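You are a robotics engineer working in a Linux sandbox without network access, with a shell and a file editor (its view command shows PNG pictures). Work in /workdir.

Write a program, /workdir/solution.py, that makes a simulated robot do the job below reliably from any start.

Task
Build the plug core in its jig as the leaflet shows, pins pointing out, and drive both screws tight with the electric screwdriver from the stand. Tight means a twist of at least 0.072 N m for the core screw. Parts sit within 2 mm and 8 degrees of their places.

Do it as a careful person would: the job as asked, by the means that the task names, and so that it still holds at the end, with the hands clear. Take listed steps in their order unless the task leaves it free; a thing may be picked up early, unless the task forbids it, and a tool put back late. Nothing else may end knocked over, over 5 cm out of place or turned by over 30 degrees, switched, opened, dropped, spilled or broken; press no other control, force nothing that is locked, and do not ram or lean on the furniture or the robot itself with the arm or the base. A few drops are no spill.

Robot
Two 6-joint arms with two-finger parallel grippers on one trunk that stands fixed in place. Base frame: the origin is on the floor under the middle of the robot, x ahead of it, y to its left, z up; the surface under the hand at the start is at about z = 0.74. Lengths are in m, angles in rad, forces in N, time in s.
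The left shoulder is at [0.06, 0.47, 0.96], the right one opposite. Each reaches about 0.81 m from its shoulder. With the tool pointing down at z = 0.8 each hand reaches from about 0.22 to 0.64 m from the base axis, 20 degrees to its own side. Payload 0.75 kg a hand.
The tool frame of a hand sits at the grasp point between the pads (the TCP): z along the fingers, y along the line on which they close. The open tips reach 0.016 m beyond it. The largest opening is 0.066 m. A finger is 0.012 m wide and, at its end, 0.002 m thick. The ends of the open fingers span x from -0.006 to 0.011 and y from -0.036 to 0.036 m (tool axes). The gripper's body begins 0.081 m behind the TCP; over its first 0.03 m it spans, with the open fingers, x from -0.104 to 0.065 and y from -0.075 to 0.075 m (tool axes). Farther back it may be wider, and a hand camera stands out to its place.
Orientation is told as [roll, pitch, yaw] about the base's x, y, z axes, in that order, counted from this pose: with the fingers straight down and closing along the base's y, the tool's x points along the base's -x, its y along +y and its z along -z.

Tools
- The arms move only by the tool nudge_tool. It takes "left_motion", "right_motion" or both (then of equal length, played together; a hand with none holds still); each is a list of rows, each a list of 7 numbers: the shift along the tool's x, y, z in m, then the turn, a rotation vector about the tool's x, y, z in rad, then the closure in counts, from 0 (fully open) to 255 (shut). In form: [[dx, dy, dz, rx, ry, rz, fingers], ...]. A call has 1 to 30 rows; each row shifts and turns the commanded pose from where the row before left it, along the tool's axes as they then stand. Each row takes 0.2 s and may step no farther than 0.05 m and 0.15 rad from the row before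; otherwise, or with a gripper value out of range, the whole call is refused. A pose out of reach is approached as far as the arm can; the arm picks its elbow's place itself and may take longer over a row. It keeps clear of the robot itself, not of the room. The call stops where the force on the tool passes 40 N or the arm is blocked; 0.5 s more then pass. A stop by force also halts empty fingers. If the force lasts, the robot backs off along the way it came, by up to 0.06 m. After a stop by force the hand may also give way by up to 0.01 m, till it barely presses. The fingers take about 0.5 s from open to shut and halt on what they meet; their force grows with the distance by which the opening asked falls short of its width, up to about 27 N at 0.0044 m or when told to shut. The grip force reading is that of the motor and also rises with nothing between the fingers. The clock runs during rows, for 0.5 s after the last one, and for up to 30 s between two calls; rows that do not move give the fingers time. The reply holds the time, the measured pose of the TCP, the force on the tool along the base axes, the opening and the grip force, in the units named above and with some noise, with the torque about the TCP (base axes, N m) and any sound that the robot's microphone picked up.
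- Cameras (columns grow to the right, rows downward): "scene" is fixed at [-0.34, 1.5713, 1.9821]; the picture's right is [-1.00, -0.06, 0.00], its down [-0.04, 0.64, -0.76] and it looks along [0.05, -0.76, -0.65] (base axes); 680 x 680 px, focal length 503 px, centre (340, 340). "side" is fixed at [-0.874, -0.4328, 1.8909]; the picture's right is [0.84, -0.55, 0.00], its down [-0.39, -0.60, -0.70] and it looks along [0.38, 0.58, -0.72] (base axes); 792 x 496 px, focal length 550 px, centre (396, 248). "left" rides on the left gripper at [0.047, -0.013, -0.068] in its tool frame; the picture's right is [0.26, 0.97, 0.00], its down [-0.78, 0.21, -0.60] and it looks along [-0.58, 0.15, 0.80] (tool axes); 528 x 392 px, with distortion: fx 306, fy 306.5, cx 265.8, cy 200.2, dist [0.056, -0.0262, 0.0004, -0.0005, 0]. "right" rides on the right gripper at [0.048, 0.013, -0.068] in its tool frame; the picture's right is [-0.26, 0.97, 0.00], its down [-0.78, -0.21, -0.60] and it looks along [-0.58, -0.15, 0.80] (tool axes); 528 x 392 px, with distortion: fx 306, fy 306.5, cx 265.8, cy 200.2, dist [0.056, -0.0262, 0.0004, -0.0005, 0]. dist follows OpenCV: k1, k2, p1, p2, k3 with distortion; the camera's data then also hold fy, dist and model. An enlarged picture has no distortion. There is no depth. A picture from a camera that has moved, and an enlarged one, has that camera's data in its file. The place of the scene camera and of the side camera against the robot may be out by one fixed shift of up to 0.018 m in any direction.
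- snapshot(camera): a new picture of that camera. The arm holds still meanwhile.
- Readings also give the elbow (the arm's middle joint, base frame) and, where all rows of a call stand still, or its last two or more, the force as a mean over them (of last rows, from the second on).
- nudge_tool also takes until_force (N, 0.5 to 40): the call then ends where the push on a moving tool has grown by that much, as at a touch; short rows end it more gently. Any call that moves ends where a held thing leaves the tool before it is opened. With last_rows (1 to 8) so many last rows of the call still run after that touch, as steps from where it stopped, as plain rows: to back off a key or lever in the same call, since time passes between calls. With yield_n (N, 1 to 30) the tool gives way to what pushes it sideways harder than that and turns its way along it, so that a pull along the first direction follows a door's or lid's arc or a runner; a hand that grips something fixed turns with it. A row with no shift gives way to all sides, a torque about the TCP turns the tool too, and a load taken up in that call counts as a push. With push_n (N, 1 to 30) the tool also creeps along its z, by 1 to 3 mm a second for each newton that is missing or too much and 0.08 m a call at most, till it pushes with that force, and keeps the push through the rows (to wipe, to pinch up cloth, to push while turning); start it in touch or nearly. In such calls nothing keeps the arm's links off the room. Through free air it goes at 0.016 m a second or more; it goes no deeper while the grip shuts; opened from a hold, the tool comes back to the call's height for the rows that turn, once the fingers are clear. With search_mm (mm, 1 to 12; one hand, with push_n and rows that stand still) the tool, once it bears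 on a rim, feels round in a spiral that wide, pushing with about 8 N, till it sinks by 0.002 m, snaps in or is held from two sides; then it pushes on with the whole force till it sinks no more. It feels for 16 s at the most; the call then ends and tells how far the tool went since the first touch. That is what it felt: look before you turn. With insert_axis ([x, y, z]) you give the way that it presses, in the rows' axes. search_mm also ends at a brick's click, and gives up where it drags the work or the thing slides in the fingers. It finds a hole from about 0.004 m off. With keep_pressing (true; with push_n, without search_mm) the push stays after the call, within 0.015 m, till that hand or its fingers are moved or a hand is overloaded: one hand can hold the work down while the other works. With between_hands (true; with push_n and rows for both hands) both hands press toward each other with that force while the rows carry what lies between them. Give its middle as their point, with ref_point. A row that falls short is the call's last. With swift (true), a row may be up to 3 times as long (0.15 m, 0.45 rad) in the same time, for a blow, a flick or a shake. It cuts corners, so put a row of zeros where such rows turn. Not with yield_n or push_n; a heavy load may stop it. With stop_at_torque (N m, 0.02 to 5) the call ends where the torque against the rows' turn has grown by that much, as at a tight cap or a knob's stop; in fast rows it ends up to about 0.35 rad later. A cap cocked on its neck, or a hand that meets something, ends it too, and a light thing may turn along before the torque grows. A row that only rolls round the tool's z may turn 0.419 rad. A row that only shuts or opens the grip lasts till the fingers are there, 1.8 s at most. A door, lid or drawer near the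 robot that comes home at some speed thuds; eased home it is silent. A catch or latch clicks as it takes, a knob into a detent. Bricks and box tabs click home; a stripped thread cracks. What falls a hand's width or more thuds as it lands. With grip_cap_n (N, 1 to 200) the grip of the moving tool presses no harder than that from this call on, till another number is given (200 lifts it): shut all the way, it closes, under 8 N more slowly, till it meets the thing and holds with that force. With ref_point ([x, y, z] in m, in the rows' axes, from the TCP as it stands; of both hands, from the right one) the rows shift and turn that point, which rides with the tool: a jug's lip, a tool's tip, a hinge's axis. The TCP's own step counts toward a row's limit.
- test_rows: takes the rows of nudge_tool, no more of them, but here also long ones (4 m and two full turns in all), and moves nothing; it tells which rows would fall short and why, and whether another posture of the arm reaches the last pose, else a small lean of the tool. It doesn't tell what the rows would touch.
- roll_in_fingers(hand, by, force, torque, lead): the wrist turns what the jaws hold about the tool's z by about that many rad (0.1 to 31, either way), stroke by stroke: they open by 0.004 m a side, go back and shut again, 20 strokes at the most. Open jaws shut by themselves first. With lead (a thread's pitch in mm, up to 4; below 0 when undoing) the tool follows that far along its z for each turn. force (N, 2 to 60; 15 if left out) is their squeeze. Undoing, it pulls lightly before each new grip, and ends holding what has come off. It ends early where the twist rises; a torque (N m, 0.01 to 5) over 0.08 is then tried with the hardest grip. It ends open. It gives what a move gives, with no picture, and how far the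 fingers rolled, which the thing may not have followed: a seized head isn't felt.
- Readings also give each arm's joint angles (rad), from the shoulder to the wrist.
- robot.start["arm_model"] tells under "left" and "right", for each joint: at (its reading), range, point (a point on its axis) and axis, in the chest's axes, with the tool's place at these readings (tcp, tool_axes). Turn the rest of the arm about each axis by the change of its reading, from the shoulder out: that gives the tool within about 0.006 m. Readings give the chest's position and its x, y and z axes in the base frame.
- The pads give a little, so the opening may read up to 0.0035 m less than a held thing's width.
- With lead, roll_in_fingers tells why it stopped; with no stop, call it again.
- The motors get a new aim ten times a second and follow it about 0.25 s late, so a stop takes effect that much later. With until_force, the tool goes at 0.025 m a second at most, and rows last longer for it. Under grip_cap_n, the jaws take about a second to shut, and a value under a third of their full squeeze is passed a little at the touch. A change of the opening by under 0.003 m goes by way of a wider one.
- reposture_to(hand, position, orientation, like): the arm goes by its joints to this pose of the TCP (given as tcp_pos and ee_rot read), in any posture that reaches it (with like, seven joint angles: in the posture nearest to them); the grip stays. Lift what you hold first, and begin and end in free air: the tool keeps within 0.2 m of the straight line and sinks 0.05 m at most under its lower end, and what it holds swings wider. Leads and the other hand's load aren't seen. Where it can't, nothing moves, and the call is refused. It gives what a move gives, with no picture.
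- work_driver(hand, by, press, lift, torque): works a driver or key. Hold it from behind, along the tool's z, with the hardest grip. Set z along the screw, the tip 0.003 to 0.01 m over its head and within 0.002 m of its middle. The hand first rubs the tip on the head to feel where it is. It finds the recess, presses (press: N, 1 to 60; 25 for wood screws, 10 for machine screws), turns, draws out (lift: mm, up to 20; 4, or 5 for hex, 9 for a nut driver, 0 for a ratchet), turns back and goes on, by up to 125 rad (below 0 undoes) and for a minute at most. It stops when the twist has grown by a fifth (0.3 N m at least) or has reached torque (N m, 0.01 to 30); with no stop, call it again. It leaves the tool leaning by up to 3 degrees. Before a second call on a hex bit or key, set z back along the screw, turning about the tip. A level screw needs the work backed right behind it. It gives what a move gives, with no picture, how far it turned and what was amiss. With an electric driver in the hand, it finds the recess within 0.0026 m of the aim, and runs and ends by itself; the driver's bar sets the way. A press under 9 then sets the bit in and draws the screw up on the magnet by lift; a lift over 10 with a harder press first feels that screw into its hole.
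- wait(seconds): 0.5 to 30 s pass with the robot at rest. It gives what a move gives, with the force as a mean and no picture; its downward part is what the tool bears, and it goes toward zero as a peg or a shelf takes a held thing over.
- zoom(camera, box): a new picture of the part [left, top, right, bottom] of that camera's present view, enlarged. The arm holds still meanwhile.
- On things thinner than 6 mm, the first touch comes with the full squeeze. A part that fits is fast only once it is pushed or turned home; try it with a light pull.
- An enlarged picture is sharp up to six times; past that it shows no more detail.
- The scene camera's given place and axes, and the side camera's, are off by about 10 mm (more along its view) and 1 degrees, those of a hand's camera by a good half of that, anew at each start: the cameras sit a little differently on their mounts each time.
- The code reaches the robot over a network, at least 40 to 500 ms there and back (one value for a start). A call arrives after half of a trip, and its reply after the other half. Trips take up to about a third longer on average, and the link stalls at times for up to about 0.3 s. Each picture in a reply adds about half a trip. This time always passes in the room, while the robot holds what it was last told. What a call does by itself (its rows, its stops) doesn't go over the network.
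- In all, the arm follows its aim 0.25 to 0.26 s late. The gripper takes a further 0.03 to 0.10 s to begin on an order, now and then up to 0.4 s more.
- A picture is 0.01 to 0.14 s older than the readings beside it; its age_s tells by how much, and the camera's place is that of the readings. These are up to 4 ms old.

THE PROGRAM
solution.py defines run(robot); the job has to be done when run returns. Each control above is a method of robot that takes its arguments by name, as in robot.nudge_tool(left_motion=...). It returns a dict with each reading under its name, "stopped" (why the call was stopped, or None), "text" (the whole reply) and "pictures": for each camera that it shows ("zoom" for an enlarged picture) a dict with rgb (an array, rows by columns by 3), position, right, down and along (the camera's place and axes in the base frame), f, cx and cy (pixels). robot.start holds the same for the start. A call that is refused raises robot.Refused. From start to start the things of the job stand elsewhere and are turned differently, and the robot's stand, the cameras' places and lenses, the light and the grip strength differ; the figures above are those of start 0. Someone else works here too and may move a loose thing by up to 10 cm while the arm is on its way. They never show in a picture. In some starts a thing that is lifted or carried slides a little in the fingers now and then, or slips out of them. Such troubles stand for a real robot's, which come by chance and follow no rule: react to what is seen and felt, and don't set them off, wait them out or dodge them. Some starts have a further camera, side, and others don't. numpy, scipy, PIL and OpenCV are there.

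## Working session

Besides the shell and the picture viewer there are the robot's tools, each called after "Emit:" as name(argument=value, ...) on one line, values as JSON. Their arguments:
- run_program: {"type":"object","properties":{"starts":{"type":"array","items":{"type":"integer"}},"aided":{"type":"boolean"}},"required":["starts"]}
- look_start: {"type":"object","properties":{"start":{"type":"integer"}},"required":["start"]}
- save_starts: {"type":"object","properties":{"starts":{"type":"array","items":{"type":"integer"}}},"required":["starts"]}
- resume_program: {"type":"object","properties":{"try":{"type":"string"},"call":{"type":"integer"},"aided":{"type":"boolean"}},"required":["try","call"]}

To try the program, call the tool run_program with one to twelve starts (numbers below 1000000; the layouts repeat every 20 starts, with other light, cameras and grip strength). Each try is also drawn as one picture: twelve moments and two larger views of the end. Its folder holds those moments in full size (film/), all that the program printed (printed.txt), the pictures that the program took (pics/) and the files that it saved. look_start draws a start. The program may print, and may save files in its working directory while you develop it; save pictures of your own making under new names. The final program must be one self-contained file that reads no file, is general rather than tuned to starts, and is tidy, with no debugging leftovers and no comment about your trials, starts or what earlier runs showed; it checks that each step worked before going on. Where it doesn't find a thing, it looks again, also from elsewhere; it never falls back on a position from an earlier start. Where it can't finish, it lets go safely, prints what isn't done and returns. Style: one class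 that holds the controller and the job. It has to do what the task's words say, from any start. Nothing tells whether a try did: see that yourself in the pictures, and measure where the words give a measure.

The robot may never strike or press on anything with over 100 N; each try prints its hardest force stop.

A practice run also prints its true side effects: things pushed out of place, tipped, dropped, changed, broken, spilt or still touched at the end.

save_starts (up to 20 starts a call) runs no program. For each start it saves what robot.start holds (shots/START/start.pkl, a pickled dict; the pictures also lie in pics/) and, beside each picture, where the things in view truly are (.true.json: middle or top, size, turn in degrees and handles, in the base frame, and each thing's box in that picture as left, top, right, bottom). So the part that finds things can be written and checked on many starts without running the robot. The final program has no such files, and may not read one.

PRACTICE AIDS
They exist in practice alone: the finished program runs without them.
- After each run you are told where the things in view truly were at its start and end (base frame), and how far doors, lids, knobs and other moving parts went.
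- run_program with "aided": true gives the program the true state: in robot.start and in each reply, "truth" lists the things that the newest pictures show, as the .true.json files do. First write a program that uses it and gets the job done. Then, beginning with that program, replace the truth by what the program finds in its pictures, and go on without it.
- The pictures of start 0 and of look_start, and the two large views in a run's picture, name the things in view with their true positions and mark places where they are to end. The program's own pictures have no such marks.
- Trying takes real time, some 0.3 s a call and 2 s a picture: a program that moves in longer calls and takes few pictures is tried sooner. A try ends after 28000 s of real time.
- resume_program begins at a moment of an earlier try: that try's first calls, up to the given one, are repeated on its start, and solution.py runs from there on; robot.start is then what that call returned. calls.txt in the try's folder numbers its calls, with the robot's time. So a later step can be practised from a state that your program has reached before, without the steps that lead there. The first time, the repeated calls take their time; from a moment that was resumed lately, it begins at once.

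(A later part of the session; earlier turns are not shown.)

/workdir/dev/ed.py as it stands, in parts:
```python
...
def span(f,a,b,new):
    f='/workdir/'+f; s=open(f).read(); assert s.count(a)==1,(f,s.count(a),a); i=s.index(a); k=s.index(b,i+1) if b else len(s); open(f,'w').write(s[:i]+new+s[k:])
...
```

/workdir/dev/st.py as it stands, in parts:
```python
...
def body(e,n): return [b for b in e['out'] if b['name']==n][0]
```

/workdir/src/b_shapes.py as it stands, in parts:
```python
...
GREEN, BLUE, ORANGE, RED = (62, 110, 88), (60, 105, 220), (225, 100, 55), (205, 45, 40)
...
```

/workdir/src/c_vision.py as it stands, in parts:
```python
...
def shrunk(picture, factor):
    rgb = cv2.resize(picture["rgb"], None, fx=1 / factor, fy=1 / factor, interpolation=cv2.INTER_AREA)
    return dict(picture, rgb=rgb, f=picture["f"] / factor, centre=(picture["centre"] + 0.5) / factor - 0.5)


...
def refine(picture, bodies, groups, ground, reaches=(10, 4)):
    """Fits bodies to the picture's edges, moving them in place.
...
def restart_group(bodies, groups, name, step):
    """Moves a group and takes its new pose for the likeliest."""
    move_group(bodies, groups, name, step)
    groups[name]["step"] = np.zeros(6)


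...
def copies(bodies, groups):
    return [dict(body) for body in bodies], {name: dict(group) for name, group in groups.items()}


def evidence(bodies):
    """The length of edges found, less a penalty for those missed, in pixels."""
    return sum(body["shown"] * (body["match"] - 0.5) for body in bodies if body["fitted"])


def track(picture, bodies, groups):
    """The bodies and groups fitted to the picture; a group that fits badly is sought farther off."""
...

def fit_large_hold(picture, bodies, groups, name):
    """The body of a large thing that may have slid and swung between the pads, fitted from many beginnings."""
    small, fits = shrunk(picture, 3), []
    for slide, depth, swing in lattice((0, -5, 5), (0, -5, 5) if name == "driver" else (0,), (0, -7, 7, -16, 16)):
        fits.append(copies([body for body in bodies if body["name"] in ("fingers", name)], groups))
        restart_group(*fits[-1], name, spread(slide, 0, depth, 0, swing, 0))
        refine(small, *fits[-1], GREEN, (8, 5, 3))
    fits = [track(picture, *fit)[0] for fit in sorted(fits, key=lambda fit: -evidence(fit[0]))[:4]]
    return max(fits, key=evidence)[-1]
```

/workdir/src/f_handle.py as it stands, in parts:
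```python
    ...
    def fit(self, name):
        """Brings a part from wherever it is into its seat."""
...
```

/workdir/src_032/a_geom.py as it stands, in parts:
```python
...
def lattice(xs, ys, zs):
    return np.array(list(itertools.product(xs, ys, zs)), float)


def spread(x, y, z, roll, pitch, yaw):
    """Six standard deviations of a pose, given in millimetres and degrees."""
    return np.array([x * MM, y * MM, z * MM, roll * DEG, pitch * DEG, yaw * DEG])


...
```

```bash
cd /workdir && cat src/f_handle.py
```

```text
    def middle_of(self, name):
        return apply(self.pose_of(name), SHAPES[kind_of(name)]["points"].mean(0))

    def doubt_of(self, name):
        base = self.base[name]
        if base in HANDS:
            return MEASURED if name in POCKETS else HELD_DRIVER if name == "driver" else HELD
        if self.socket[name] is None:
            return LOOSE if base else CLOSE
        if base == "holder":
            return TOTTERING if name in SCREWS else POCKETED
        return THREADED if name in SCREWS else SEATED

    def doubts_about(self, hand, name):
        """How far the thing may be off, with all that it stands in or bears, and what the hand holds."""
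        bottoms = (self.stack_under(name)[0], hand)
        stacks = sorted((self.stack_under(other) for other in self.base), key=len)
        return {stack[-1]: self.doubt_of(stack[-1]) for stack in stacks if stack[0] in bottoms}

    def look_at(self, hand, name, radius=0.035):
        return self.study(hand, self.picture(hand, self.middle_of(name), radius), self.doubts_about(hand, name))

    def sees_hold(self, name, picture):
        """Finds anew how a thing sits in the fingers."""
        hand = self.base[name]
        bodies, groups = self.scene(hand, {name: PINCHED if name in POCKETS else 2 * self.doubt_of(name)})
        if name in POCKETS:
            body, seen = fit_small_hold(picture, bodies, groups, name, 0.1 if name in SCREWS else 0.22)
        else:
            body = fit_large_hold(picture, bodies, groups, name)
            seen = body["match"] > (0.85 if name == "driver" else 0.6)
        if seen:
            self.local[name] = self.mount[hand] @ body["pose"]
        return seen

    def measure_hold(self, name, near):
        """Carries a part to near that pose, but with bare table behind it, and sees how it sits in the fingers."""
        hand, middle = self.base[name], apply(near, SHAPES[kind_of(name)]["points"].mean(0))
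        camera = near @ inverse(self.local[name]) @ self.mount[hand]
        shifts = lattice(range(-160, 161, 20), range(-160, 161, 20), (10, 40)) * MM
        sight = middle + np.outer(np.arange(0, 0.2, 0.005), unit(middle - camera[:3, 3])) + shifts[:, None]
        heights = height_under(self.obstacles()[-1], sight)
        clutter = np.sum((heights > TABLE + MM) & (sight[..., 2] > TABLE - 0.015) & (sight[..., 2] < heights + 0.02), 1)
        poses = [shifted(near, shift) for shift in shifts]
        choice = self.easiest(name, poses, 3 * clutter + 20 * length(shifts), 0)
        self.travel(hand, (near if choice is None else poses[choice]) @ inverse(self.local[name]))
        return self.sees_hold(name, self.picture(hand, self.middle_of(name), 0.012 + size_of(name) / 2))

    def sees_held(self, name, beside, centre, radius):
        """Measures in one picture a held thing and what is beside it; small parts are taken as last measured."""
        hand = self.base[name]
        for width in (radius, radius + 0.03):
            picture, hold = self.picture(hand, centre, width), self.local[name]
            seen = self.study(hand, picture, self.doubts_about(hand, beside))
            if beside in seen and (name in POCKETS or seen.get(name, 0) > (0.93 if name == "driver" else 0.65)):
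                return True
            self.local[name] = hold
            if seen and name not in POCKETS and self.sees_hold(name, picture):
                return True
        return False

    def views_of(self, point, distance, pitches=(-15, 0, -30, -45), apart=0.45):
        """Hands and poses from which a camera sees the point, the easiest first, each from another side."""
        maps, views = self.obstacles(), []
        for hand in self.mount:
            bearing = np.arctan2(*(point - SHOULDERS[hand])[1::-1])
            spot = apply(self.mount[hand], unit(np.array([0, -0.2, 1])) * distance)
            angles = lattice(np.arange(-150, 151, 30), pitches, [0])[:, :2]
            poses = np.array([hand_pose(point, bearing + side * DEG, pitch * DEG) @ frame(None, TIP - spot)
                              for side, pitch in angles])
            sight = np.linspace(self.mount[hand][:3, 3], spot, 20)
            costs = strain(self.joints_for(hand, poses)) + np.sum(((angles - (0, pitches[0])) / (120, 40)) ** 2, 1)
            costs += 3 * (headroom(maps[1], poses, sight) < -0.025) + self.variety(len(costs))
            costs[self.clearance(hand, poses, OPEN, maps[1:]) < 0.012] = np.inf
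            views += [(cost, hand, pose) for cost, pose in zip(costs, poses) if np.isfinite(cost)]
        chosen = []
        for _, hand, pose in sorted(views, key=lambda view: view[0]):
            if all(length((pose @ self.mount[hand] - other @ self.mount[by])[:3, 3]) > apart * distance
                   for by, other in chosen):
                chosen.append((hand, pose))
        return chosen

    def find(self, name):
        """Looks for a thing all over the bench, beginning where it was last seen."""
        if name in self.base:
            return
        for other in ("shell", "cover"):
            if name in ("shell", "cover", "tray") and self.base.get(other, True) is None:
                self.forget(other)
        near = self.last_seen.setdefault(name, self.middle_of("holder") if name in POCKETS else np.r_[0.4, 0, TABLE])
        spots = lattice((0.26, 0.41, 0.56, 0.68), np.arange(-0.375, 0.4, 0.15), [TABLE])
        spots = sorted(spots[self.on_bench(spots, -0.03)], key=lambda spot: length(spot - near))
        tiles = apply(self.pose_of("jig"), lattice(range(-54, 55, 36), (-32, 0, 32), [20]) * MM) if self.done else []
        rounds = [(np.r_[near[:2], TABLE], 3, [])] + [(spot, 1, []) for spot in spots]
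        rounds.insert(4, (np.mean(tiles, 0) if self.done else near, 3, tiles))
        for point, count, also in rounds:
            for hand, pose in (self.views_of(point, 0.22) or self.views_of(point, 0.36, (0, 15, -15)))[:count]:
                self.travel(hand, pose)
                wide, masks = self.scan(hand)
                if name in POCKETS:
                    self.search(hand, name, [*(patch[1] for patch in self.patches(hand, wide, masks, name)), *also])
                if name in self.base:
                    return
        self.setbacks += 3
        raise InterruptedError(f"the {name} is nowhere to be seen")

    def search(self, hand, name, points):
        """Looks closely at places where a small part may lie, and follows up the most promising."""
        leads = [self.close_look(hand, name, point, 18 * MM) for point in points]
        leads = [lead for lead in leads if lead[1] and lead[1][0]["bodies"][0]["match"] > 0.7]
        for lead in sorted(leads, key=lambda lead: -worth(lead[1][0]))[:2]:
            if self.identify(name, *lead):
                break

    def look_into_holder(self):
        """Notes which of the small parts are in the holder's pockets."""
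        self.find("holder")
        for hand, pose in self.views_of(self.middle_of("holder"), 0.19)[:3]:
            wanted = [name for name in POCKETS if name not in (*self.base, *self.last_seen)]
            if not wanted:
                break
            self.travel(hand, pose)
            picture = self.picture(hand, self.middle_of("holder"), 0.08)
            if not self.study(hand, picture, {"holder": FAR}):
                self.forget("holder")
                raise InterruptedError("the holder is not where it was")
            for name in wanted:
                self.note_seated(name, "holder", at(*POCKETS[name], SLOT_FLOOR))
            seen = self.study(hand, picture, self.doubts_about(hand, "holder"))
            for name in set(wanted) - set(seen):
                del self.base[name]

    def locate(self, name):
        """Makes sure that the places of a part and of all that stands round it are known."""
        for other in (*FIXTURES, "shell", "cover"):
            self.find(other)
        if name in POCKETS and name not in (*self.base, *self.last_seen):
            self.look_into_holder()
        self.find(name)

    # ------------------------------------------------------------ planning

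    def variety(self, count):
        """Costs drawn by chance, so that what has gone wrong is tried in another way."""
        return max(self.setbacks - 1, 0) * self.chance.random(count)

    def goals_of(self, name):
        """The poses to which a thing must be brought: far enough into its seat to be let go, or onto a screw."""
        if name == "driver":
            return [frame(about_z(angle * DEG), self.head_of(SCREWS[0])) for angle in range(0, 360, 10)]
        base, seat = SEATS[name]
        seat = raised(self.pose_of(base) @ seat, (SEAT_DEPTHS[kind_of(name)] - GUIDED) * MM)
        return [seat @ symmetry for symmetry in symmetries(kind_of(name))]

    def reach_costs(self, hand, tools, widths, maps, slack=0.0):
        """The cost of each pose of the tool round a thing of that width; tight room for the fingers costs extra."""
        costs = np.where(tools[:, 2, 2] < np.where(tools[:, 2, 3] > TABLE + 0.08, 0.2, -0.5), 0.0, np.inf)
        for height in (0, HOVER):
            rows = np.isfinite(costs)
            if rows.any():
                costs[rows] += strain(self.joints_for(hand, frame(None, height * UP) @ tools[rows]), 10 * slack)
        for width in np.unique(widths):
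            for gap, heights, penalty in ((1, maps, np.inf), (5, maps, np.inf), (5, maps[:2] + maps[3:], 2),
                                          (10, maps, 1.3), (16, maps, 0.7)):
                rows = (widths == width) & np.isfinite(costs)
                if rows.any():
                    spare = self.clearance(hand, tools[rows], width + gap, heights)
                    costs[rows] += np.where(spare > -slack, 0, penalty)
        return costs

    def grip_costs(self, name, pose, maps, skew=0):
        """The cost of every grip of every hand on the thing at that pose."""
        table = GRIPS[kind_of(name)]
        tools = pose @ table["pose"] @ skewed(skew)
        return np.concatenate([table["cost"] / 2 + self.reach_costs(hand, tools, table["width"], maps)
                               for hand in self.mount])

    def free_spots(self, name):
        """Points on the table with the most room round them, near where both arms reach."""
        room = cv2.distanceTransform(np.uint8(self.obstacles(name)[0] < TABLE + MM), cv2.DIST_L2, 3) * MM
        spots = lattice(np.arange(0.24, 0.6, 0.01), np.arange(-0.36, 0.36, 0.01), [TABLE])
        spots = spots[self.on_bench(spots, 0.04 + size_of(name) / 2)]
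        scores = np.minimum(height_under(room, spots), size_of(name) / 2 + 0.04) - 0.1 * length(spots[:, :2] - (0.36, 0))
        chosen = []
        for _ in range(4):
            chosen.append(spots[scores.argmax()])
            scores[length(spots - chosen[-1]) < 0.07] = -np.inf
        return chosen

    def stopovers(self, name, rests):
        """Poses on the table in those attitudes; what it costs to go on from each of them, and with each grip."""
        maps = self.obstacles(name)
        stops = [frame(about_z(yaw * DEG), spot) @ rest
                 for rest, spot, yaw in itertools.product(rests, self.free_spots(name), range(0, 360, 30))]
        stops = [stop @ twin for stop in stops for twin in symmetries(kind_of(name))[::6 if name in SCREWS else 1]]
        there = np.array([self.grip_costs(name, stop, maps) for stop in stops])
        with_grip = np.min([self.grip_costs(name, goal, maps) for goal in self.goals_of(name)], 0)
        for _ in range(3):
            from_stop = np.min(there + with_grip, 1)
            with_grip = np.minimum(with_grip, DETOUR + np.min(there + from_stop[:, None], 0))
        return stops, from_stop, with_grip

    def plan_grip(self, name):
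        """Hand, grip, width and skew by which a thing gets to its goal, if need be by way of the table."""
        def joints(pose):
            return np.vstack([self.joints_for(hand, pose @ table["pose"]) for hand in self.mount])

        maps, table, pose = self.obstacles(name), GRIPS[kind_of(name)], self.pose_of(name)
        placing = np.min([self.grip_costs(name, goal, maps) + wrist_turn(name, joints(pose), joints(goal))
                          for goal in self.goals_of(name)], 0)
        for leeway, skew in ((1, 0), (3.5, 0), (3.5, 12), (3.5, -12)):
            taking = self.grip_costs(name, raised(pose, leeway * MM), maps, skew)
            costs = taking + placing
            if costs.min() > DETOUR + 4 and np.isfinite(taking.min()) and name != "driver":
                costs = taking + self.stopovers(name, resting_poses(kind_of(name)))[2]
            if np.isfinite(costs.min()):
                hand, grip = divmod(np.argmin(costs + self.variety(len(costs))), len(table["cost"]))
                return list(self.mount)[hand], table["pose"][grip], table["width"][grip], skew
        self.forget(name)
        raise InterruptedError(f"no hand can get at the {name}")

    def easiest(self, name, goals, costs=0.0, slack=3 * MM):
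        """The number of the pose to which the held thing is brought most easily; None if it gets to none."""
        hand = self.base[name]
        tools = np.array(goals) @ inverse(self.local[name])
        costs = (costs + self.reach_costs(hand, tools, np.full(len(tools), self.opening(hand)), self.obstacles(), slack)
                 + wrist_turn(name, self.joints[hand], self.joints_for(hand, tools)))
        return costs.argmin() if np.isfinite(costs.min()) else None

    # ------------------------------------------------------------ handling the parts

    def open_round(self, hand, name, pose, width, gaps):
        """Opens the fingers round a part by the widest of the gaps for which there is room at that pose."""
        maps = self.obstacles(name)
        roomy = [gap for gap in gaps if self.clearance(hand, pose[None], width + gap + 1, maps)[0] > -2.5 * MM]
        self.set_fingers(hand, width + max(roomy, default=gaps[0]))

    def pinch(self, hand, name, grip, width):
        """Shuts the fingers on a thing, which their pads centre and set square."""
        self.set_fingers(hand, 0)
        if self.opening(hand) > width + 1.5:
            self.set_fingers(hand, self.opening(hand) + 4)
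            self.approach(hand, raised(self.tool(hand), 3 * MM), tolerance=1 * MM, tries=3)
            self.set_fingers(hand, 0)
        if not -min(3.5, width / 2) < self.opening(hand) - width < 1.5:
            self.set_fingers(hand, max(self.opening(hand), width) + 6)
            raise InterruptedError(f"the fingers missed the {name}")
        off = step_between(self.pose_of(name) @ grip, self.tool(hand)) * (1, 0, 1, 0, 1, 0)
        self.note_carried(name, hand, self.tool(hand) @ inverse(moved(grip, off)))

    def rise(self, hand, gently, height):
        tool = self.tool(hand)
        self.approach(hand, raised(tool, gently), tolerance=2 * MM, stride=4 * MM, tries=1)
        self.approach(hand, raised(tool, height), tolerance=4 * MM, stride=HOVER, tries=1)

    def confirm(self, hand, name, radius):
        """Looks at a thing that is to be taken, and forgets its place if it is not there."""
        for width in (radius, 2 * radius):
            seen = self.look_at(hand, name, width)
            if name in seen:
                return
        self.forget(next(other for other in self.stack_under(name) if other not in (*seen, *BOLTED, *self.done)))
        raise InterruptedError(f"the {name} is not where it was")

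    def pick(self, name, hand, grip, width, skew):
        def goal(height):
            return raised(self.pose_of(name) @ grip @ skewed(skew), height)

        self.open_round(hand, name, goal(12 * MM), width, (5, 10, 15, 24))
        self.travel(hand, goal(HOVER))
        for radius, height, tolerance in ((0.06, 16 * MM, 1.5 * MM), (0.035, 11 * MM, 0.8 * MM)):
            self.confirm(hand, name, radius)
            if np.isinf(self.reach_costs(hand, goal(3 * MM)[None], width, self.obstacles(name), 5 * MM)):
                raise InterruptedError(f"there is no room for that grip on the {name}")
            self.approach(hand, goal(height), tolerance=tolerance, stride=12 * MM, tries=4)
        self.open_round(hand, name, goal(0), width, (5, 7, 10, 13))
        overlap = (apply(self.pose_of(name), SHAPES[kind_of(name)]["points"])[:, 2].max()
                   - apply(goal(0), TIP_CORNERS)[:, 2].min())
        self.lower(hand, goal(-4 * MM if overlap < 5 * MM else -0.5 * MM))
        self.relax(hand)
        self.pinch(hand, name, grip, width)
        self.rise(hand, 9 * MM, HOVER)

    def let_go(self, name, hand):
        """Opens the fingers without letting the arm spring down or aside."""
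        self.relax(hand)
        self.open_round(hand, name, self.tool(hand), self.opening(hand), (5, 7, 10))

    def put_down(self, name, hand):
        """Sets the held part on the table so that it can be taken better, or else just as it hangs."""
        def goal(height):
            return raised(stops[choice], height) @ inverse(self.local[name])

        self.measure_hold(name, self.pose_of(name))
        rests = [*resting_poses(kind_of(name)), laid_down(kind_of(name), FINGERS_DOWN @ self.local[name][:3, :3])]
        stops, costs, _ = self.stopovers(name, rests)
        costs = np.minimum(costs, 60)
        costs[-len(stops) // len(rests):] = 80
        for look in (True, False):
            choice = self.easiest(name, stops, costs, 2 * MM if look else 5 * MM)
            choice = self.easiest(name, stops, costs, 20 * MM) if choice is None else choice
            if choice is None:
                raise RuntimeError(f"the {name} cannot be set down")
            self.travel(hand, goal(HOVER))
            if look:
                self.scan(hand)
        self.approach(hand, goal(6 * MM), tolerance=1.5 * MM, stride=12 * MM, tries=3)
        self.lower(hand, goal(-5 * MM))
        self.let_go(name, hand)
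        self.forget(name)
        self.rise(hand, 12 * MM, HOVER + 15 * MM)
        self.set_fingers(hand, OPEN)

    def stir(self, hand, poses, radii, point=TIP):
        """Leads the tool through poses while the wrist circles a point of it by the given radii."""
        angles = 1.15 * np.arange(len(poses))
        sideways = np.linalg.pinv(arm_jacobian(hand, self.joints[hand], point)[[0, 1, 5], 3:], 0.05)[:, :2]
        circles = np.c_[np.cos(angles), np.sin(angles)] * np.array(radii)[:, None] @ sideways.T
        self.steer(hand, self.joints_for(hand, np.array(poses)), False, np.pad(circles, ((0, 0), (3, 0))))

    def over_seat(self, name, level, slide=(0, 0), dip=(0, 0)):
        """The part's pose at a level (mm) over its seat, slid aside (mm) and dipped toward one corner."""
        base, seat = SEATS[name]
        tilt = np.array(ENTRY_TILTS[kind_of(name)]) * (-dip[1], dip[0]) * DEG
        return moved(self.pose_of(base) @ seat, np.r_[np.r_[slide, level] * MM, tilt, 0])

    def off_seat(self, name):
        return apply(inverse(self.over_seat(name, 0)), self.pose_of(name)[:3, 3]) / MM

    def feel_in(self, name, hand, dip):
        """Sets the held part on the rim of its seat with one corner dipping in, and slides it till it sinks.

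        It comes down along the camera's line of sight, on which its place is least well known.
        """
        def goal(*place):
            return self.over_seat(name, *place) @ inverse(self.local[name])

        def on_sight(distance):
            return goal(rim + distance * sight[2], distance * sight[:2] - 0.9 * corner, dip)

        depth, corner, point = SEAT_DEPTHS[kind_of(name)], np.sign(dip), self.local[name][:3, 3]
        sight = unit(apply(inverse(self.over_seat(name, depth)), self.camera(hand)[:3, 3]))
        rim, push, circles = depth + 0.3, np.zeros(2), [0.8 * MM] * 6 + [0]
        self.approach(hand, raised(on_sight(2), 2.5 * MM), point, 0.6 * MM, 4)
        for distance in (2, 0, -2):
            self.lower(hand, raised(on_sight(distance), -0.5 * MM), point)
        self.lower(hand, goal(depth - 5, self.off_seat(name)[:2], dip), point)
        rim = self.off_seat(name)[2]
        for slide in (0, 0.7, 1.4, 2, 2):
            off, force = self.off_seat(name), self.force(hand)
            if off[2] < max(rim - 2.5, depth - 4, 1.5) or length(force[:2]) > 6.5:
                break
            push += 0.4 * (slide * corner - off[:2]) * (length(force[:2]) < 4)
            self.load[hand] = np.clip(self.load[hand] - 0.4 * (TOUCH - force[2]), -3, 0)
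            self.stir(hand, [goal(off[2] - 2, slide * corner + push, dip)] * 7, circles, point)
        self.load[hand], off = 0, self.off_seat(name)
        self.stir(hand, [goal(off[2] - 1.5, off[:2], dip * share) for share in np.linspace(1, 0, 7)], circles, point)
        levels = np.arange(depth - GUIDED + 1)
        free = self.clearance(hand, np.array([goal(level) for level in levels]), self.opening(hand), self.obstacles()) > 0
        self.lower(hand, goal(min(levels[free], default=levels[-1]) - 2, self.off_seat(name)[:2]), point)

    def insert(self, name, hand, symmetry):
        """Tries to put the held part into its seat, that way round, and lets go if it sinks."""
        def sees_it(radius):
            return self.sees_held(name, base, self.over_seat(name, depth + 8)[:3, 3], radius + size_of(name) / 3)

        base, depth = SEATS[name][0], SEAT_DEPTHS[kind_of(name)]
        self.local[name] = self.local[name] @ inverse(symmetry)
        dips = lattice((1, -1, 0.3, -0.3), (1, -1, 0.3, -0.3), [0])[:, :2]
        costs = 10 * (2 - abs(dips).sum(1))
        for _ in range(4):
            if name in POCKETS and not self.measure_hold(name, self.over_seat(name, HOVER / MM)):
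                break
            choice = self.easiest(name, [self.over_seat(name, depth - GUIDED, dip=dip) for dip in dips], costs)
            if choice is None:
                break
            costs[choice] += 9
            self.travel(hand, self.over_seat(name, HOVER / MM) @ inverse(self.local[name]))
            if not sees_it(0.05):
                break
            above = self.over_seat(name, depth + 10, dip=dips[choice])
            self.approach(hand, above @ inverse(self.local[name]), self.local[name][:3, 3], 1.5 * MM, 3, 15 * MM)
            if not sees_it(0.03):
                break
            self.feel_in(name, hand, dips[choice])
            if self.off_seat(name)[2] < depth - (3 if name in POCKETS else 1.5):
                self.let_go(name, hand)
                self.note_seated(name, *SEATS[name])
                self.rise(hand, 9 * MM, 25 * MM)
                self.set_fingers(hand, OPEN)
                return True
            self.rise(hand, 6 * MM, 25 * MM)
        return False

    def sits_right(self, hand, name):
        picture = self.picture(hand, self.middle_of(name), 0.045)
        self.local[name] = self.socket[name]
        seen = self.study(hand, picture, {**self.doubts_about(hand, name), name: UNPROVEN})
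        off = step_between(self.socket[name], self.local[name])
        self.local[name] = self.socket[name]
        return name in seen and length(off[:3]) < 1.8 * MM and length(off[3:5 if name in SCREWS else 6]) < 9 * DEG

    def is_seen_seated(self, name):
        """Whether a part sits as noted, seen aslant from where a hand is or else from several sides."""
        middle = self.middle_of(name)
        for hand in sorted(set(self.mount) - self.parked):
            sight = middle - self.camera(hand)[:3, 3]
            in_view = length(sight) < 0.18 and unit(sight) @ self.camera(hand)[:3, 2] > 0.8
            if in_view and unit(sight)[2] > -np.cos(18 * DEG) and self.sits_right(hand, name):
                return True
        for hand, pose in self.views_of(middle, 0.14, (10, 0, 25))[:5 if name in self.done else 3]:
            self.travel(hand, pose)
            if self.sits_right(hand, name):
                return True
        return False

    def is_home(self, name):
        """Looks whether a part sits home, and keeps the list of those that do."""
        self.note_seated(name, *SEATS[name])
        if self.is_seen_seated(name):
            self.done.add(name)
        else:
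            self.done.discard(name)
            self.forget(name)
        return name in self.done

    def fit(self, name):
        """Brings a part from wherever it is into its seat."""
        place = self.middle_of(name) if name in self.base else self.last_seen.get(name, UP)
        at_seat = name in self.done or length((place - self.over_seat(name, 0)[:3, 3])[:2]) < 10 * MM
        if at_seat and self.base.get(name) not in HANDS and self.is_home(name):
            return
        for _ in range(4):
            if self.base.get(name) not in HANDS:
                self.locate(name)
                self.pick(name, *self.plan_grip(name))
            hand, choice = self.base[name], self.easiest(name, self.goals_of(name))
            if choice is None or not self.insert(name, hand, symmetries(kind_of(name))[choice]):
                self.put_down(name, hand)
            elif self.is_home(name):
                return
            if choice is not None:
                self.mend(name)
        raise InterruptedError(f"the {name} does not go home")

    def mend(self, name):
        """Sees to it that the parts before this one, as far as they show, still sit home."""
        order = list(SEATS)
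        for earlier in order[order.index("cover") if name in SCREWS else 0:order.index(name)]:
            self.persist(self.fit, earlier)
```

```bash
cd /workdir && cat src/g_drive.py dev/harness.py dev/full.py dev/drop.py dev/h6.py
```

```text
    # ------------------------------------------------------------ the screwdriver

    def head_of(self, name):
        return apply(self.pose_of(name), SCREW_LENGTH * MM * UP)

    def take_driver(self):
        """Takes the driver from the side, so that the camera looks down its shaft."""
        self.locate("driver")
        hand, grip, width, skew = self.plan_grip("driver")
        if self.socket["driver"] is None:
            return self.pick("driver", hand, grip, width, skew)
        self.set_fingers(hand, OPEN)
        self.travel(hand, self.pose_of("driver") @ grip @ at(0, 0, -50))
        for tolerance in (2 * MM, 1 * MM):
            if "driver" not in self.look_at(hand, "stand", 0.11):
                raise InterruptedError("the driver cannot be made out in its stand")
            self.approach(hand, self.pose_of("driver") @ grip, tolerance=tolerance, tries=4, stride=15 * MM)
        self.pinch(hand, "driver", grip, width)
        self.approach(hand, raised(self.tool(hand), 0.08), self.local["driver"][:3, 3], 3 * MM, 2)

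    def see_bit(self, target):
        """Measures how the driver sits in the fingers and where the target is under its bit."""
        if not self.sees_held("driver", target, apply(self.pose_of("driver"), 0.06 * UP), 0.05):
            raise InterruptedError(f"the driver cannot be made out over the {target}")

    def drive(self, name):
        """Sets the bit into the screw's head and presses, which starts the motor, till the screw is down."""
        if self.base.get("driver") not in HANDS:
            self.take_driver()
        hand, attitudes = self.base["driver"], self.goals_of("driver")
        choice = self.easiest("driver", attitudes, self.variety(len(attitudes)))
        if choice is None:
            self.return_driver()
            raise InterruptedError("the driver does not get to the screws the way it is held")

        def goal(height):
            return frame(attitudes[choice][:3, :3], self.head_of(name) + height * MM * UP) @ inverse(self.local["driver"])

        def bit():
            return self.local["driver"][:3, 3]

        def offset():
            return (self.pose_of("driver")[:3, 3] - self.head_of(name)) / MM

        def press(force, level, rows):
            self.load[hand] = -force
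            self.steer(hand, [self.joints_for(hand, goal(level))] * rows, False)

        def felt():
            return self.force(hand)[2]

        def check_bit():
            self.see_bit("cover")
            self.probe("check")
            if length(offset()[:2]) > 3:
                raise InterruptedError(f"the bit is not in the head of the {name}")

        self.travel(hand, goal(20))
        for level in (5, 2):
            self.see_bit("cover")
            self.approach(hand, goal(level), bit(), level * 0.35 * MM)
        self.load[hand] = -2.5
        self.stir(hand, [goal(-3)] * 8, [MM] * 7 + [0], bit())
        check_bit()
        start = offset()[2]
        press(DRIVING_PRESS / 3, start - 3, 1)
        self.note_seated(name, "cover", SEATS[name][1] @ at(0, 0, -SCREW_TRAVEL))
        press(DRIVING_PRESS - 3, start - 5, 8)
        firm = 0
        for _ in range(7):
            was_firm = felt() > DRIVING_PRESS - 4
            press(np.clip(DRIVING_PRESS + 1 - felt(), -2, 4) - self.load[hand], start - 5, 6)
            firm += was_firm and felt() > DRIVING_PRESS - 3
            log("FELT", felt(), self.load[hand], offset())
            if firm == 3 or offset()[2] < start - 11 or self.load[hand] < -1.6 * DRIVING_PRESS:
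                break
        press(0, offset()[2] - 1, 1)
        check_bit()
        self.steer(hand, [self.joints_for(hand, raised(self.tool(hand), 30 * MM))], False)
        if firm < 3:
            raise InterruptedError(f"the bit has not been pressed firmly into the {name}")

    def return_driver(self):
        hand = self.base["driver"]

        def goal(height):
            return raised(self.pose_of("stand"), height * MM) @ inverse(self.local["driver"])

        self.travel(hand, goal(STAND_TOP + 20))
        for level in (8, 4):
            self.see_bit("stand")
            self.approach(hand, goal(STAND_TOP + level), self.local["driver"][:3, 3], level * 0.25 * MM, 4)
        self.lower(hand, goal(STAND_TOP - 12), self.local["driver"][:3, 3], 4 * MM, 2.5 * TOUCH)
        if self.pose_of("driver")[2, 3] > TABLE + (STAND_TOP - 7) * MM:
            raise InterruptedError("the bit missed the hole of the stand")
        self.approach(hand, goal(10), self.local["driver"][:3, 3], 3 * MM, 1)
        self.approach(hand, goal(5.5), tolerance=1 * MM, tries=3, stride=2.5 * MM)
        for opening in (self.opening(hand) + 3, OPEN):
            self.set_fingers(hand, opening)
        self.note_seated("driver", "stand", DRIVER_SOCKET)
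        self.approach(hand, self.tool(hand) @ at(0, 0, -55), tolerance=5 * MM, tries=1, stride=15 * MM)
        if "driver" not in self.look_at(hand, "stand", 0.11):
            raise RuntimeError("the driver does not stand in its stand")

    # ------------------------------------------------------------ the job as a whole

    def get_clear(self):
        """After a mishap: lifts the hands off the work and notes what they have lost."""
        for hand in set(HANDS) - self.parked:
            held = next((name for name, base in self.base.items() if base == hand), None)
            self.load[hand] = 0
            if apply(self.tool(hand), TIP)[2] < TABLE + 0.06 or held == "driver":
                self.rise(hand, 9 * MM, HOVER)
            if held:
                self.set_fingers(hand, 0)
            if held and self.opening(hand) < 1:
                self.forget(held)
            if held not in self.base:
                self.set_fingers(hand, OPEN)
            elif held != "driver" and self.setbacks % 3 == 0:
                self.put_down(held, hand)

    def persist(self, step, *arguments):
        """Does a step, and after a mishap gets clear and does it again."""
        before, self.setbacks = self.setbacks, 0
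        while self.setbacks < 12:
            try:
                if self.setbacks:
                    self.get_clear()
                outcome, self.setbacks = step(*arguments), before
                return outcome
            except InterruptedError as mishap:
                print("Mishap:", mishap)
                self.setbacks += 1
        raise RuntimeError("too many mishaps in one step")

    def work(self):
        self.persist(self.survey)
        for name in FIXTURES:
            self.persist(self.find, name)
        for name in POCKETS:
            self.persist(self.locate, name)
        for name in SEATS:
            if name == "cover":
                self.mend(name)
            self.persist(self.fit, name)
        for _ in range(3):
            for name in self.loose:
                self.persist(self.drive, name)
            self.persist(self.return_driver)
            self.loose = [name for name in self.loose if not self.persist(self.is_seen_seated, name)]
            if not self.loose:
                return
        raise RuntimeError("a screw's head stays above the cover")

    def free_hands(self):
        """Puts away what the hands still hold, and takes them clear of the work."""
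        for name, hand in list(self.base.items()):
            if hand in HANDS and name == "driver":
                self.return_driver()
            elif hand in HANDS:
                self.put_down(name, hand)
        for hand in sorted(set(HANDS) - self.parked):
            self.park(hand)

    def run(self):
        for stage in (self.work, lambda: self.persist(self.free_hands)):
            try:
                stage()
            except (RuntimeError, self.robot.Refused) as trouble:
                print("Cannot go on:", trouble)
        undone = [f"the {name} is not fitted" for name in SEATS if name not in self.done]
        undone += [f"the {name} is not tight" for name in self.loose]
        undone += ["the driver is not in its stand"] * (self.base.get("driver") != "stand")
        print("Not done: " + "; ".join(undone) if undone else "The plug core is built and both screws are tight.")


# ---- development harness (not part of the final program)
import pickle, time, os, traceback, warnings
warnings.filterwarnings("ignore",message="Gimbal")
np.set_printoptions(precision=2,suppress=True,linewidth=200)
LOG=[None]; LAST=[None]; NCALL=[0]; JOB=[None]
def log(*a):
    if LOG[0] is None: LOG[0]=open('log.txt','w')
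    print(f'[{NCALL[0]}]',*a,file=LOG[0],flush=True)
def ps(T): return '(%.1f %.1f %.1f | %.1f %.1f %.1f)'%(*(T[:3,3]*1000),*Rotation.from_matrix(T[:3,:3]).as_euler('xyz',degrees=True))
def ss(v): return '(%.1f %.1f %.1f | %.1f %.1f %.1f)'%tuple(v/spread(1,1,1,1,1,1))
class Counted:
    def __init__(s,r): s.r=r; s.start=r.start; s.Refused=r.Refused; s.moves=[]
    def __getattr__(s,n):
        def f(**k):
            out=getattr(s.r,n)(**k); NCALL[0]+=1
            if out.get('stopped'): log('STOPPED',out['stopped'])
            t=out['text']
            for key in ('heard','sound','microphone'):
                if key in t.lower(): i=t.lower().find(key); log('SOUND',t[max(0,i-30):i+120].replace('\n',' ')); break
            if out.get('truth'):
                for q in out['truth']: TRUTH[q['name']]=q
                TRUTH['all']=out['truth']
            return out
        return f
TRUTH={}
_track=track
def track(picture,bodies,groups):
    out=_track(picture,bodies,groups); TRACKS.append((picture,bodies,groups,out)); return out
TRACKS=[]; GUESS=[]; _worth=worth
def worth(g): GUESS.append(g); return _worth(g)
def dump(tag):
    if not TRACKS: return ''
    picture,bodies,groups,out=max(TRACKS,key=lambda t:evidence(t[3][0])); TRACKS.clear()
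    key=lambda m: next((k for k,v in SHAPES.items() if v is m),None) or float(np.min(abs(m['points'][:,1]))*2000-.4)
    strip=lambda B:[{**{k:v for k,v in b.items() if k!='edges'},'model':key(b['model'])} for b in B]
    with open('fits.pkl','ab') as f: pickle.dump(dict(n=NCALL[0],tag=tag,png=cv2.imencode('.jpg',picture['rgb'].astype('u1'),[1,97,cv2.IMWRITE_JPEG_SAMPLING_FACTOR,cv2.IMWRITE_JPEG_SAMPLING_FACTOR_444])[1],f=picture['f'],centre=picture['centre'],bodies=strip(bodies),groups=groups,out=strip(out[0])),f)
    return ' '.join('%s %.2f/%d %s'%(b['name'],b['match'],b['shown'],ss(out[1][b['name']]['step'])) for b in out[0] if b['fitted'] and b['shown']>0)
class Dev(PlugCoreJob):
    def study(s,hand,picture,doubts,*a,**k):
        TRACKS.clear(); r=super().study(hand,picture,doubts,*a,**k); log('  study',hand[0],dump('study')); return r
    def recognise(s,hand,wide,votes,point,name):
        TRACKS.clear(); t=time.process_time(); r=super().recognise(hand,wide,votes,point,name); log('  recognise',hand[0],name,point[:2]*1000,r,dump('recognise'),'%.1fs'%(time.process_time()-t)); return r
    def close_look(s,hand,name,point,reach):
        t=time.process_time(); look,g=super().close_look(hand,name,point,reach); TRACKS.clear()
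        log('  close',hand[0],name,point*1000,[('F' if q['rest'] is not None else 'L')+'%.2f/%d'%(q['bodies'][0]['match'],q['bodies'][0]['shown']) for q in g[:3]],'%.1fs'%(time.process_time()-t))
        B=look['bodies']+(g[0]['bodies'] if g else []); TRACKS.append((look,B,{},(B,{'sought':{'step':np.zeros(6)}}))); dump('close'); s.checkpoint('close',name=name,point=point,hand=hand,reach=reach); return look,g
    def identify(s,name,look,guesses):
        t=time.process_time(); GUESS.clear(); r=super().identify(name,look,guesses); TRACKS.clear()
        G=sorted({id(g):g for g in GUESS if len(g['bodies'])>1}.values(),key=_worth,reverse=True); mid=SHAPES[kind_of(name)]['points']; mid=(mid.max(0)+mid.min(0))/2
        log(' IDENT',name,r,'%.0fs'%(time.process_time()-t),*['%s%d %s %s t%.0f;'%('F' if g['rest'] is not None else 'L',_worth(g),np.array([b['match'] for b in g['bodies']]),(apply(g['pose'],mid)*1000).round(),np.arccos(np.clip(g['pose'][2,2],-1,1))/DEG) for g in G[:2]],
            'TRUE',[(*[round(v*1000) for v in q['centre']],q.get('tilt')) for q in TRUTH.get('all',[]) if q['name'].endswith(kind_of(name))]); return r
    def find_mount(s,hand):
        TRACKS.clear(); r=super().find_mount(hand); log('mount',hand,[('%.2f'%t[3][0][0]['match'],ss(t[3][1]['fingers']['step'])) for t in TRACKS]); dump('mount'); return r
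    def send(s,hand,aims,**k):
        r=super().send(hand,aims,**k)
        with open('moves.pkl','ab') as f: pickle.dump(dict(n=NCALL[0],hand=hand,rows=len(aims),aim=s.aim[hand],u=s.joints[hand],tool=s.tool(hand),bias=s.bias[hand],F=s.reading[hand+'_contact_force'],M=s.reading[hand+'_ft_torque'],w=s.opening(hand),t=s.reading['time_s'],held=[n for n,b in s.base.items() if b==hand]),f)
        return r
    def approach(s,hand,goal,point=TIP,*a,**k):
        n=NCALL[0]; r=super().approach(hand,goal,point,*a,**k); log('  approach',NCALL[0]-n,ss(gap_between(s.tool(hand),goal,point))); return r
    def travel(s,hand,goal):
        r=super().travel(hand,goal); log(' travel',hand[0],s.joints[hand],ss(gap_between(s.tool(hand),goal,TIP))); return r
    def where(s,hand):
        n=next((n for n,b in s.base.items() if b==hand and n in SEATS and SEATS[n][0] in s.base),None)
        return ss(step_between(s.over_seat(n,0),s.pose_of(n))) if n else ''
    def stir(s,hand,poses,radii,point=TIP):
        super().stir(hand,poses,radii,point); log('    stir',s.where(hand),s.force(hand),'%.1f'%s.load[hand])
    def lower(s,hand,goal,point=TIP,*a,**k):
        n=NCALL[0]; r=super().lower(hand,goal,point,*a,**k); log('  lower',NCALL[0]-n,ss(gap_between(s.tool(hand),goal,point)),s.force(hand),s.where(hand)); return r
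    def learn(s,*a):
        super().learn(*a)
        if s.oddness>25: log('  odd',a[1],'%.0f'%s.oddness)
    def plan_grip(s,name):
        t=time.process_time(); r=super().plan_grip(name); log('PLAN',name,r[0],'lean %.0f'%(np.arcsin((s.pose_of(name)@r[1])[2,0])/DEG),r[2:],'at',ps(s.pose_of(name)),s.base[name],'%.1fs'%(time.process_time()-t)); return r
    def put_down(s,name,hand):
        log('PUT DOWN',name); super().put_down(name,hand); log(' put at',s.last_seen[name]*1000)
    def feel_in(s,name,hand,dip):
        log(' FEEL',name,dip); return super().feel_in(name,hand,dip)
    def sees_held(s,name,*a):
        r=super().sees_held(name,*a); log('  held',r,s.where(s.base[name])); return r
    def sees_hold(s,name,picture):
        hand=s.base[name]; B,G=s.scene(hand,{name:HELD}); tl=lambda: np.arccos(np.clip(s.pose_of(name)[2,2],-1,1))/DEG; t0=tl()
        r=super().sees_hold(name,picture); TRACKS.clear(); TRACKS.append((picture,B,G,s.scene(hand,{name:HELD}))); dump('hold')
        q=min([q for q in TRUTH.get('all',[]) if q['name'].endswith(kind_of(name))],key=lambda q:length(np.array(q['centre'])-s.middle_of(name)),default={})
        log('  HOLD',name,r,ss(step_between(G[name]['pose'],inverse(s.mount[hand])@s.local[name]@inverse([b for b in B if b['name']==name][0]['pose'])@G[name]['pose'])),'tilt %.0f>%.0f true %s'%(t0,tl(),q.get('tilt',0 if q else None))); return r
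    def pinch(s,hand,name,grip,width):
        try: super().pinch(hand,name,grip,width)
        finally: log('  pinch',name,width,'%.1f'%s.opening(hand))
    def sits_right(s,hand,name):
        r=super().sits_right(hand,name); log(' SITS',name,r); return r
    def probe(s,tag):
        hand=s.base['driver']; p=s.picture(hand,apply(s.pose_of('driver'),(0,0,.003)),.012)
        B,G=s.scene(hand,{'driver':HELD}); TRACKS.clear(); TRACKS.append((p,B,G,(B,G))); dump(tag)
        log('S',tag,min(((s.pose_of('driver')[:3,3]-s.head_of(n))*1000 for n in SCREWS),key=length),s.reading[hand+'_contact_force'],[(q.get('pivot') or q['centre'],q.get('tilt'),q.get('yaw',q.get('now'))) for q in TRUTH.get('all',[]) if q['name'].endswith(('screw','shaft','driver'))])
    def persist(s,step,*a):
        def wrapped_step(*a):
            try: return step(*a)
            except InterruptedError as e: log('MISHAP',e); s.checkpoint('mishap'); raise
        log('STEP',step.__name__,*a); r=super().persist(wrapped_step,*a); s.checkpoint(step.__name__); return r
    def checkpoint(s,tag,**extra):
        if tag in('fit','mishap','failed'): log('TRUTH',[(q['name'][-7:],*[round(v*1000) for v in q['centre']],q.get('yaw'),q.get('tilt')) for q in TRUTH.get('all',[]) if abs(q['centre'][1])<.46 and not q['name'].endswith(('leaflet','shaft',': o'))])
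        log('CHECKPOINT',tag,'t=%.0f'%s.reading['time_s']); d={k:v for k,v in s.__dict__.items() if k not in('robot','overviews')}; d['reading']={k:v for k,v in s.reading.items() if k!='pictures'}
        d['lens']={h:dict(s.robot.start['pictures'][h],rgb=np.zeros((392,528,0))) for h in HANDS}
        d['extra']=extra; d['truth']=TRUTH.get('all'); pickle.dump(d,open(f'state{NCALL[0]}.pkl','wb'))
    @classmethod
    def resume(cls,robot,run,n):
        s=cls.__new__(cls); d=pickle.load(open(f'/workdir/runs/{run}/state{n}.pkl','rb')); s.robot=Counted(robot); s.robot.start=dict(robot.start,pictures=d.pop('lens')); s.__dict__.update(d); s.overviews=[]; NCALL[0]=n; s.done={k for k in SEATS if s.base.get(k)==SEATS[k][0]}; s.loose=list(SCREWS); return s
    def report(s):
        for n in s.base: log('MAP',n,s.base[n],ps(s.pose_of(n)))
        for h in HANDS: log('ERR',h,s.estimate[s.slots[h]][:8]/DEG,ss(s.estimate[s.slots[h]][8:14]),'bias',s.bias[h]*1000)
class Limited(Dev):
    def travel(s,*a):
        if time.time()-T0>2400: raise RuntimeError('dev time limit')
        return super().travel(*a)
T0=time.time()
def run(robot):
    j=Limited(Counted(robot))
    try: j.work(); log('FINISHED')
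    except Exception: log('FAILED',traceback.format_exc()); print(traceback.format_exc()[-100:]); j.checkpoint('failed')
    j.report()
class Dropper(Dev):
    """dev only: lets each small part fall once somewhere between its place and the seat"""
    dropped=None
    def insert(s,name,hand):
        if s.dropped is None: s.dropped=set(); s.rng=np.random.default_rng(int(abs(s.estimate).sum()*1e6)%99991)
        if name not in s.dropped and s.rng.random()<0.5:
            k=min(1,s.rng.uniform(0.05,1.2)); to=s.over_seat(name,0)[:3,3]+np.r_[s.rng.normal(0,.012,2),0]
            for f in (1,.7,.4,0):
                g=shifted(s.tool(hand),f*k*(to-s.middle_of(name))*(1,1,0)+UP*.012)
                if np.isfinite(s.reach_costs(hand,g[None],s.opening(hand),s.obstacles())[0]): break
            s.dropped.add(name); s.travel(hand,g); log('DROP',name,s.middle_of(name)*1000); s.set_fingers(hand,OPEN); s.set_fingers(hand,0); raise InterruptedError('dropped '+name)
        s.dropped.add(name)
        return super().insert(name,hand)
    def travel(s,*a):
        if time.time()-T0>2100: raise RuntimeError('dev time limit')
        return super().travel(*a)
T0=time.time()
def run(robot):
    j=Dropper(Counted(robot))
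    try: j.work(); log('FINISHED')
    except Exception: log('FAILED',traceback.format_exc()); print(traceback.format_exc()[-100:]); j.checkpoint('failed')
    j.report()
from ov import *
import time
rng=np.random.default_rng(0)
def go(e,name,doubt,pert):
    B=[dict(b if pert is not None or a['name']!=name else a,groups=[name]*(a['name']==name),fitted=a['name']==name) for a,b in zip(unstrip(e['bodies']),unstrip(e['out']))]
    G={name:dict(e['groups'][name],spread=2*doubt,groups=[name])}; P0=[b for b in B if b['name']==name][0]['pose']
    if pert is not None: S.restart_group(B,G,name,pert)
    t=time.time(); b=S.fit_large_hold(pic(e),B,G,name); d=S.step_between(P0,b['pose'])
    return '%.2f/%.1f/%.0f'%(b['match'],S.length(d[:2])*1000,S.length(d[3:])/S.DEG),time.time()-t
for r,ns in(('35_42',(686,690,698)),('32_42',range(650,700))):
    print([go(e,'driver',S.HELD_DRIVER,None) for e in fits(rd(r)) if e['n'] in ns and e['tag']=='study' and 'driver' in e['groups']][:5])
for name,doubt in(('driver',S.HELD_DRIVER),('shell',S.HELD),('cover',S.HELD)):
    out=[]
    for r in('33_21','33_28','33_30','33_34','33_59'):
        E=[e for e in fits(rd(r)) if e['tag']=='study' and name in e['groups'] and np.allclose(e['groups'][name]['spread'],doubt)]
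        for e in (E[0],E[-1]): out.append(go(e,name,doubt,S.spread(rng.uniform(-7,7),0,rng.uniform(-7,7)*(1 if name=='driver' else .3),0,rng.uniform(-15,15),0))[0])
    print(name,*out)
```

```bash
cd /workdir && sed -n 280,378p src/e_job.py; cat dev/ed.py
```

```text
                for name, base in self.base.items() if base == hand]
        best = (-np.inf, None)
        for rise, pull in sorted(itertools.product((0, 0.03, 0.06, 0.1, 0.15, 0.21, 0.28), (0, 0.05, 0.11)), key=sum):
            level = min(start[2, 3], goal[2, 3]) + rise
            up, down = (self.joints_for(hand, np.array([raised(pose, share * max(level - pose[2, 3], 0))
                                                        for share in (0, 0.33, 0.67, 1)])) for pose in (start, goal))
            middle = forward(hand, (up[-1] + down[-1]) / 2)
            middle = backward(hand, shifted(middle, pull * unit((SHOULDERS[hand] - middle[:3, 3]) * (1, 0.3, 0))))
            corners = np.vstack([up, np.r_[middle[:3], (up[-1, 3:] + down[-1, 3:]) / 2], down[::-1]])
            corners[1:-1] = np.clip(corners[1:-1], LOWEST - 0.1, HIGHEST + 0.03)
            effort = np.r_[0, np.cumsum(length(np.diff(corners, axis=0) / (0.07, 0.07, 0.12, 0.14, 0.14, 0.14)))]
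            eased = np.sin(np.linspace(0, np.pi / 2, int(1.3 * effort[-1]) + 4)[1:]) ** 2 * effort[-1]
            route, probes = (np.stack([np.interp(marks, effort, column) for column in corners.T], 1)
                             for marks in (eased, np.arange(0, effort[-1] + 0.2, 0.2)))
            poses = np.array([true_pose(hand, joints, errors) for joints in probes])
            tight, wide = (np.min([self.clearance(hand, poses, self.opening(hand), maps[k:])]
                                  + [headroom(maps[2 * k], poses, points) for points in load], 0) for k in (0, 1))
            from_ends = np.min([length(poses[:, :3, 3] - end[:3, 3]) + 0.1 * length(poses[:, :3, 0] - end[:3, 0])
                                for end in (start, goal)], 0)
            score = (10 * np.minimum(tight - min(tight[0], 0), 0).min()
                     + np.minimum(wide - 0.012, 0)[from_ends > 0.03].sum() / 100)
            best = max(best, (score, route), key=lambda option: option[0])
            if score == 0:
                break
        return best[1]

    def travel(self, hand, goal):
        other = HANDS[hand == "left"]
        if other not in self.parked and other not in self.base.values():
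            self.park(other)
        self.parked.discard(hand)
        self.restart(self.slots[hand][14:], 0, ARM_DOUBT[14:])
        route = self.route_to(hand, goal)
        self.steer(hand, [*route, route[-1]])

    def park(self, hand):
        self.steer(hand, self.route_to(hand, hand_pose((0.3, SHOULDERS[hand][1] * 1.12, 1.03), 0, 0)))
        self.parked.add(hand)

    # ------------------------------------------------------------ looking

    def picture(self, hand, centre=None, radius=0.0):
        """A picture of the hand's camera, enlarged to a ball round `centre` if that is given."""
        lens = self.robot.start["pictures"][hand]
        size = full = np.array(lens["rgb"].shape[1::-1])
        corner = np.zeros(2)
        if centre is not None:
            point = apply(inverse(self.camera(hand)), centre)
            size = full * np.clip(2 * radius / max(point[2], NEAR) * lens["f"] / full[1], 1 / 6, 1)
            corner = np.clip(project(as_picture(lens), point) - size / 2, 0, full - size)
        shot = self.robot.zoom(camera=hand, box=np.r_[corner, corner + size].astype(int).tolist())["pictures"]["zoom"]
        axes = Rotation.from_matrix(np.c_[shot["right"], shot["down"], shot["along"]]).as_matrix()
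        camera = frame(axes, shot["position"])
        self.nominal_mount.setdefault(hand, inverse(forward(hand, self.joints[hand])) @ camera)
        self.joints[hand] = backward(hand, camera @ inverse(self.nominal_mount[hand]))
        return as_picture(shot)

    def scene(self, hand, doubts):
        """Bodies and groups as the camera should see them; a free-standing thing doubted carries all that stand."""
        to_camera = inverse(self.camera(hand))
        bodies = [{"name": "fingers", "model": fingers_shape(self.opening(hand)), "pose": inverse(self.mount[hand]),
                   "groups": [], "fitted": False}]
        groups, anchor = dict.fromkeys(doubts), [name for name in doubts if not self.base[name]]
        for name in self.base:
            pose, stack = to_camera @ self.pose_of(name), self.stack_under(name)
            carriers = [other for other in doubts if other in stack or other in anchor and hand not in stack]
            bodies.append({"name": name, "model": SHAPES[kind_of(name)], "pose": pose, "groups": carriers,
                           "fitted": name in doubts, "match": 0.0, "shown": 0.0})
            if name in doubts:
                pivot, step = pose, np.zeros(6)
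                if self.socket[name] is not None:
                    step = step_between(self.socket[name], self.local[name])
                elif self.base[name] == hand:
                    pivot = facing(apply(bodies[0]["pose"], PAD), bodies[0]["pose"][:3, 1])
                elif self.base[name]:
                    pivot = facing(apply(to_camera, self.middle_of(name)))
                else:
                    pivot = pose @ inverse(self.local[name])
                groups[name] = {"pose": pivot, "spread": doubts[name], "step": step, "groups": carriers}
        return bodies, groups

    def study(self, hand, picture, doubts):
        """Fits the doubted things to a picture and notes their poses; returns how well those seen match.

        If the first is a free-standing thing, it is the mark by which the arm's readings are corrected.
        """
        bodies, groups = track(picture, *self.scene(hand, doubts))
        seen = {body["name"]: body["match"] for body in bodies if body["fitted"] and body["shown"] > 60
                and body["match"] > (0.7 if body["name"] in POCKETS else 0.55)}
        poses = {hand: inverse(self.mount[hand]), **{body["name"]: body["pose"] for body in bodies}}
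        for name, group in groups.items():
            base = self.base[name]
            if not base and name not in seen:
                return {}
            if not base:
                self.learn(hand, name, group["pose"], group["doubt"])
            elif name in seen:
                self.local[name] = inverse(poses[base]) @ poses[name]
        return seen
def sub(f,a,b):
    f='/workdir/'+f; s=open(f).read(); assert s.count(a)==1,(f,s.count(a),a); open(f,'w').write(s.replace(a,b,1))
def span(f,a,b,new):
    f='/workdir/'+f; s=open(f).read(); assert s.count(a)==1,(f,s.count(a),a); i=s.index(a); k=s.index(b,i+1) if b else len(s); open(f,'w').write(s[:i]+new+s[k:])
A,B,C,D,E,F,G,H='src/a_geom.py src/b_shapes.py src/c_vision.py src/d_arm.py src/e_job.py src/f_handle.py src/g_drive.py dev/harness.py'.split()
```

```bash
cd /workdir/dev && python - <<'E'
from ed import *
span(C,'def fit_large_hold(',None,'''def fit_large_hold(picture, bodies, groups, name):
    """The body of a large thing that may have slid and swung between the pads, fitted from many beginnings."""
    small, fits = shrunk(picture, 3), []
    for slide, depth, swing in lattice((0, -5, 5), (0, -5, 5) if name == "driver" else (0,), (0, -7, 7, -16, 16)):
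        scene, movable = copies(bodies, groups)
        restart_group(scene, movable, name, spread(slide, 0, depth, 0, swing, 0))
        refine(small, [body for body in scene if body["name"] in ("fingers", name)], movable, GREEN, (8, 5, 3))
        fits.append((scene, movable))
    fits = [track(picture, *fit)[0] for fit in sorted(fits, key=lambda fit: -evidence(fit[0]))[:4]]
    return next(body for body in max(fits, key=evidence) if body["name"] == name)


''')
E
cd .. && ./mk full && cd dev && time python h6.py
```

```text
[('0.88/8.4/4', 1.129528284072876), ('0.99/4.5/4', 0.9486265182495117), ('1.00/6.0/4', 1.1314353942871094)]
[('1.00/6.7/3', 1.249211072921753), ('0.99/7.3/5', 0.9498133659362793), ('0.99/5.3/5', 0.9243254661560059), ('0.94/5.5/5', 1.0338594913482666), ('0.93/7.1/4', 0.9183635711669922)]
driver 0.99/0.0/0 0.99/0.0/0 0.99/0.1/0 0.99/0.0/0 0.99/0.1/0 0.98/0.0/0 0.97/0.1/0 0.99/0.0/0 0.98/0.3/1 0.96/0.0/0
shell 0.90/0.2/1 0.88/0.2/0 0.86/1.2/1 0.85/1.5/1 0.89/0.1/0 0.84/0.0/0 0.91/0.1/0 0.90/0.4/1 0.96/0.3/0 0.91/0.2/1
cover 0.91/0.2/0 0.87/0.2/0 0.86/0.7/1 0.86/0.6/1 0.84/0.9/6 0.86/0.1/0 0.92/0.1/1 0.98/0.2/1 0.93/0.1/1 0.92/0.1/1
real	0m31.237s
user	0m30.671s
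sys	0m0.419s
```

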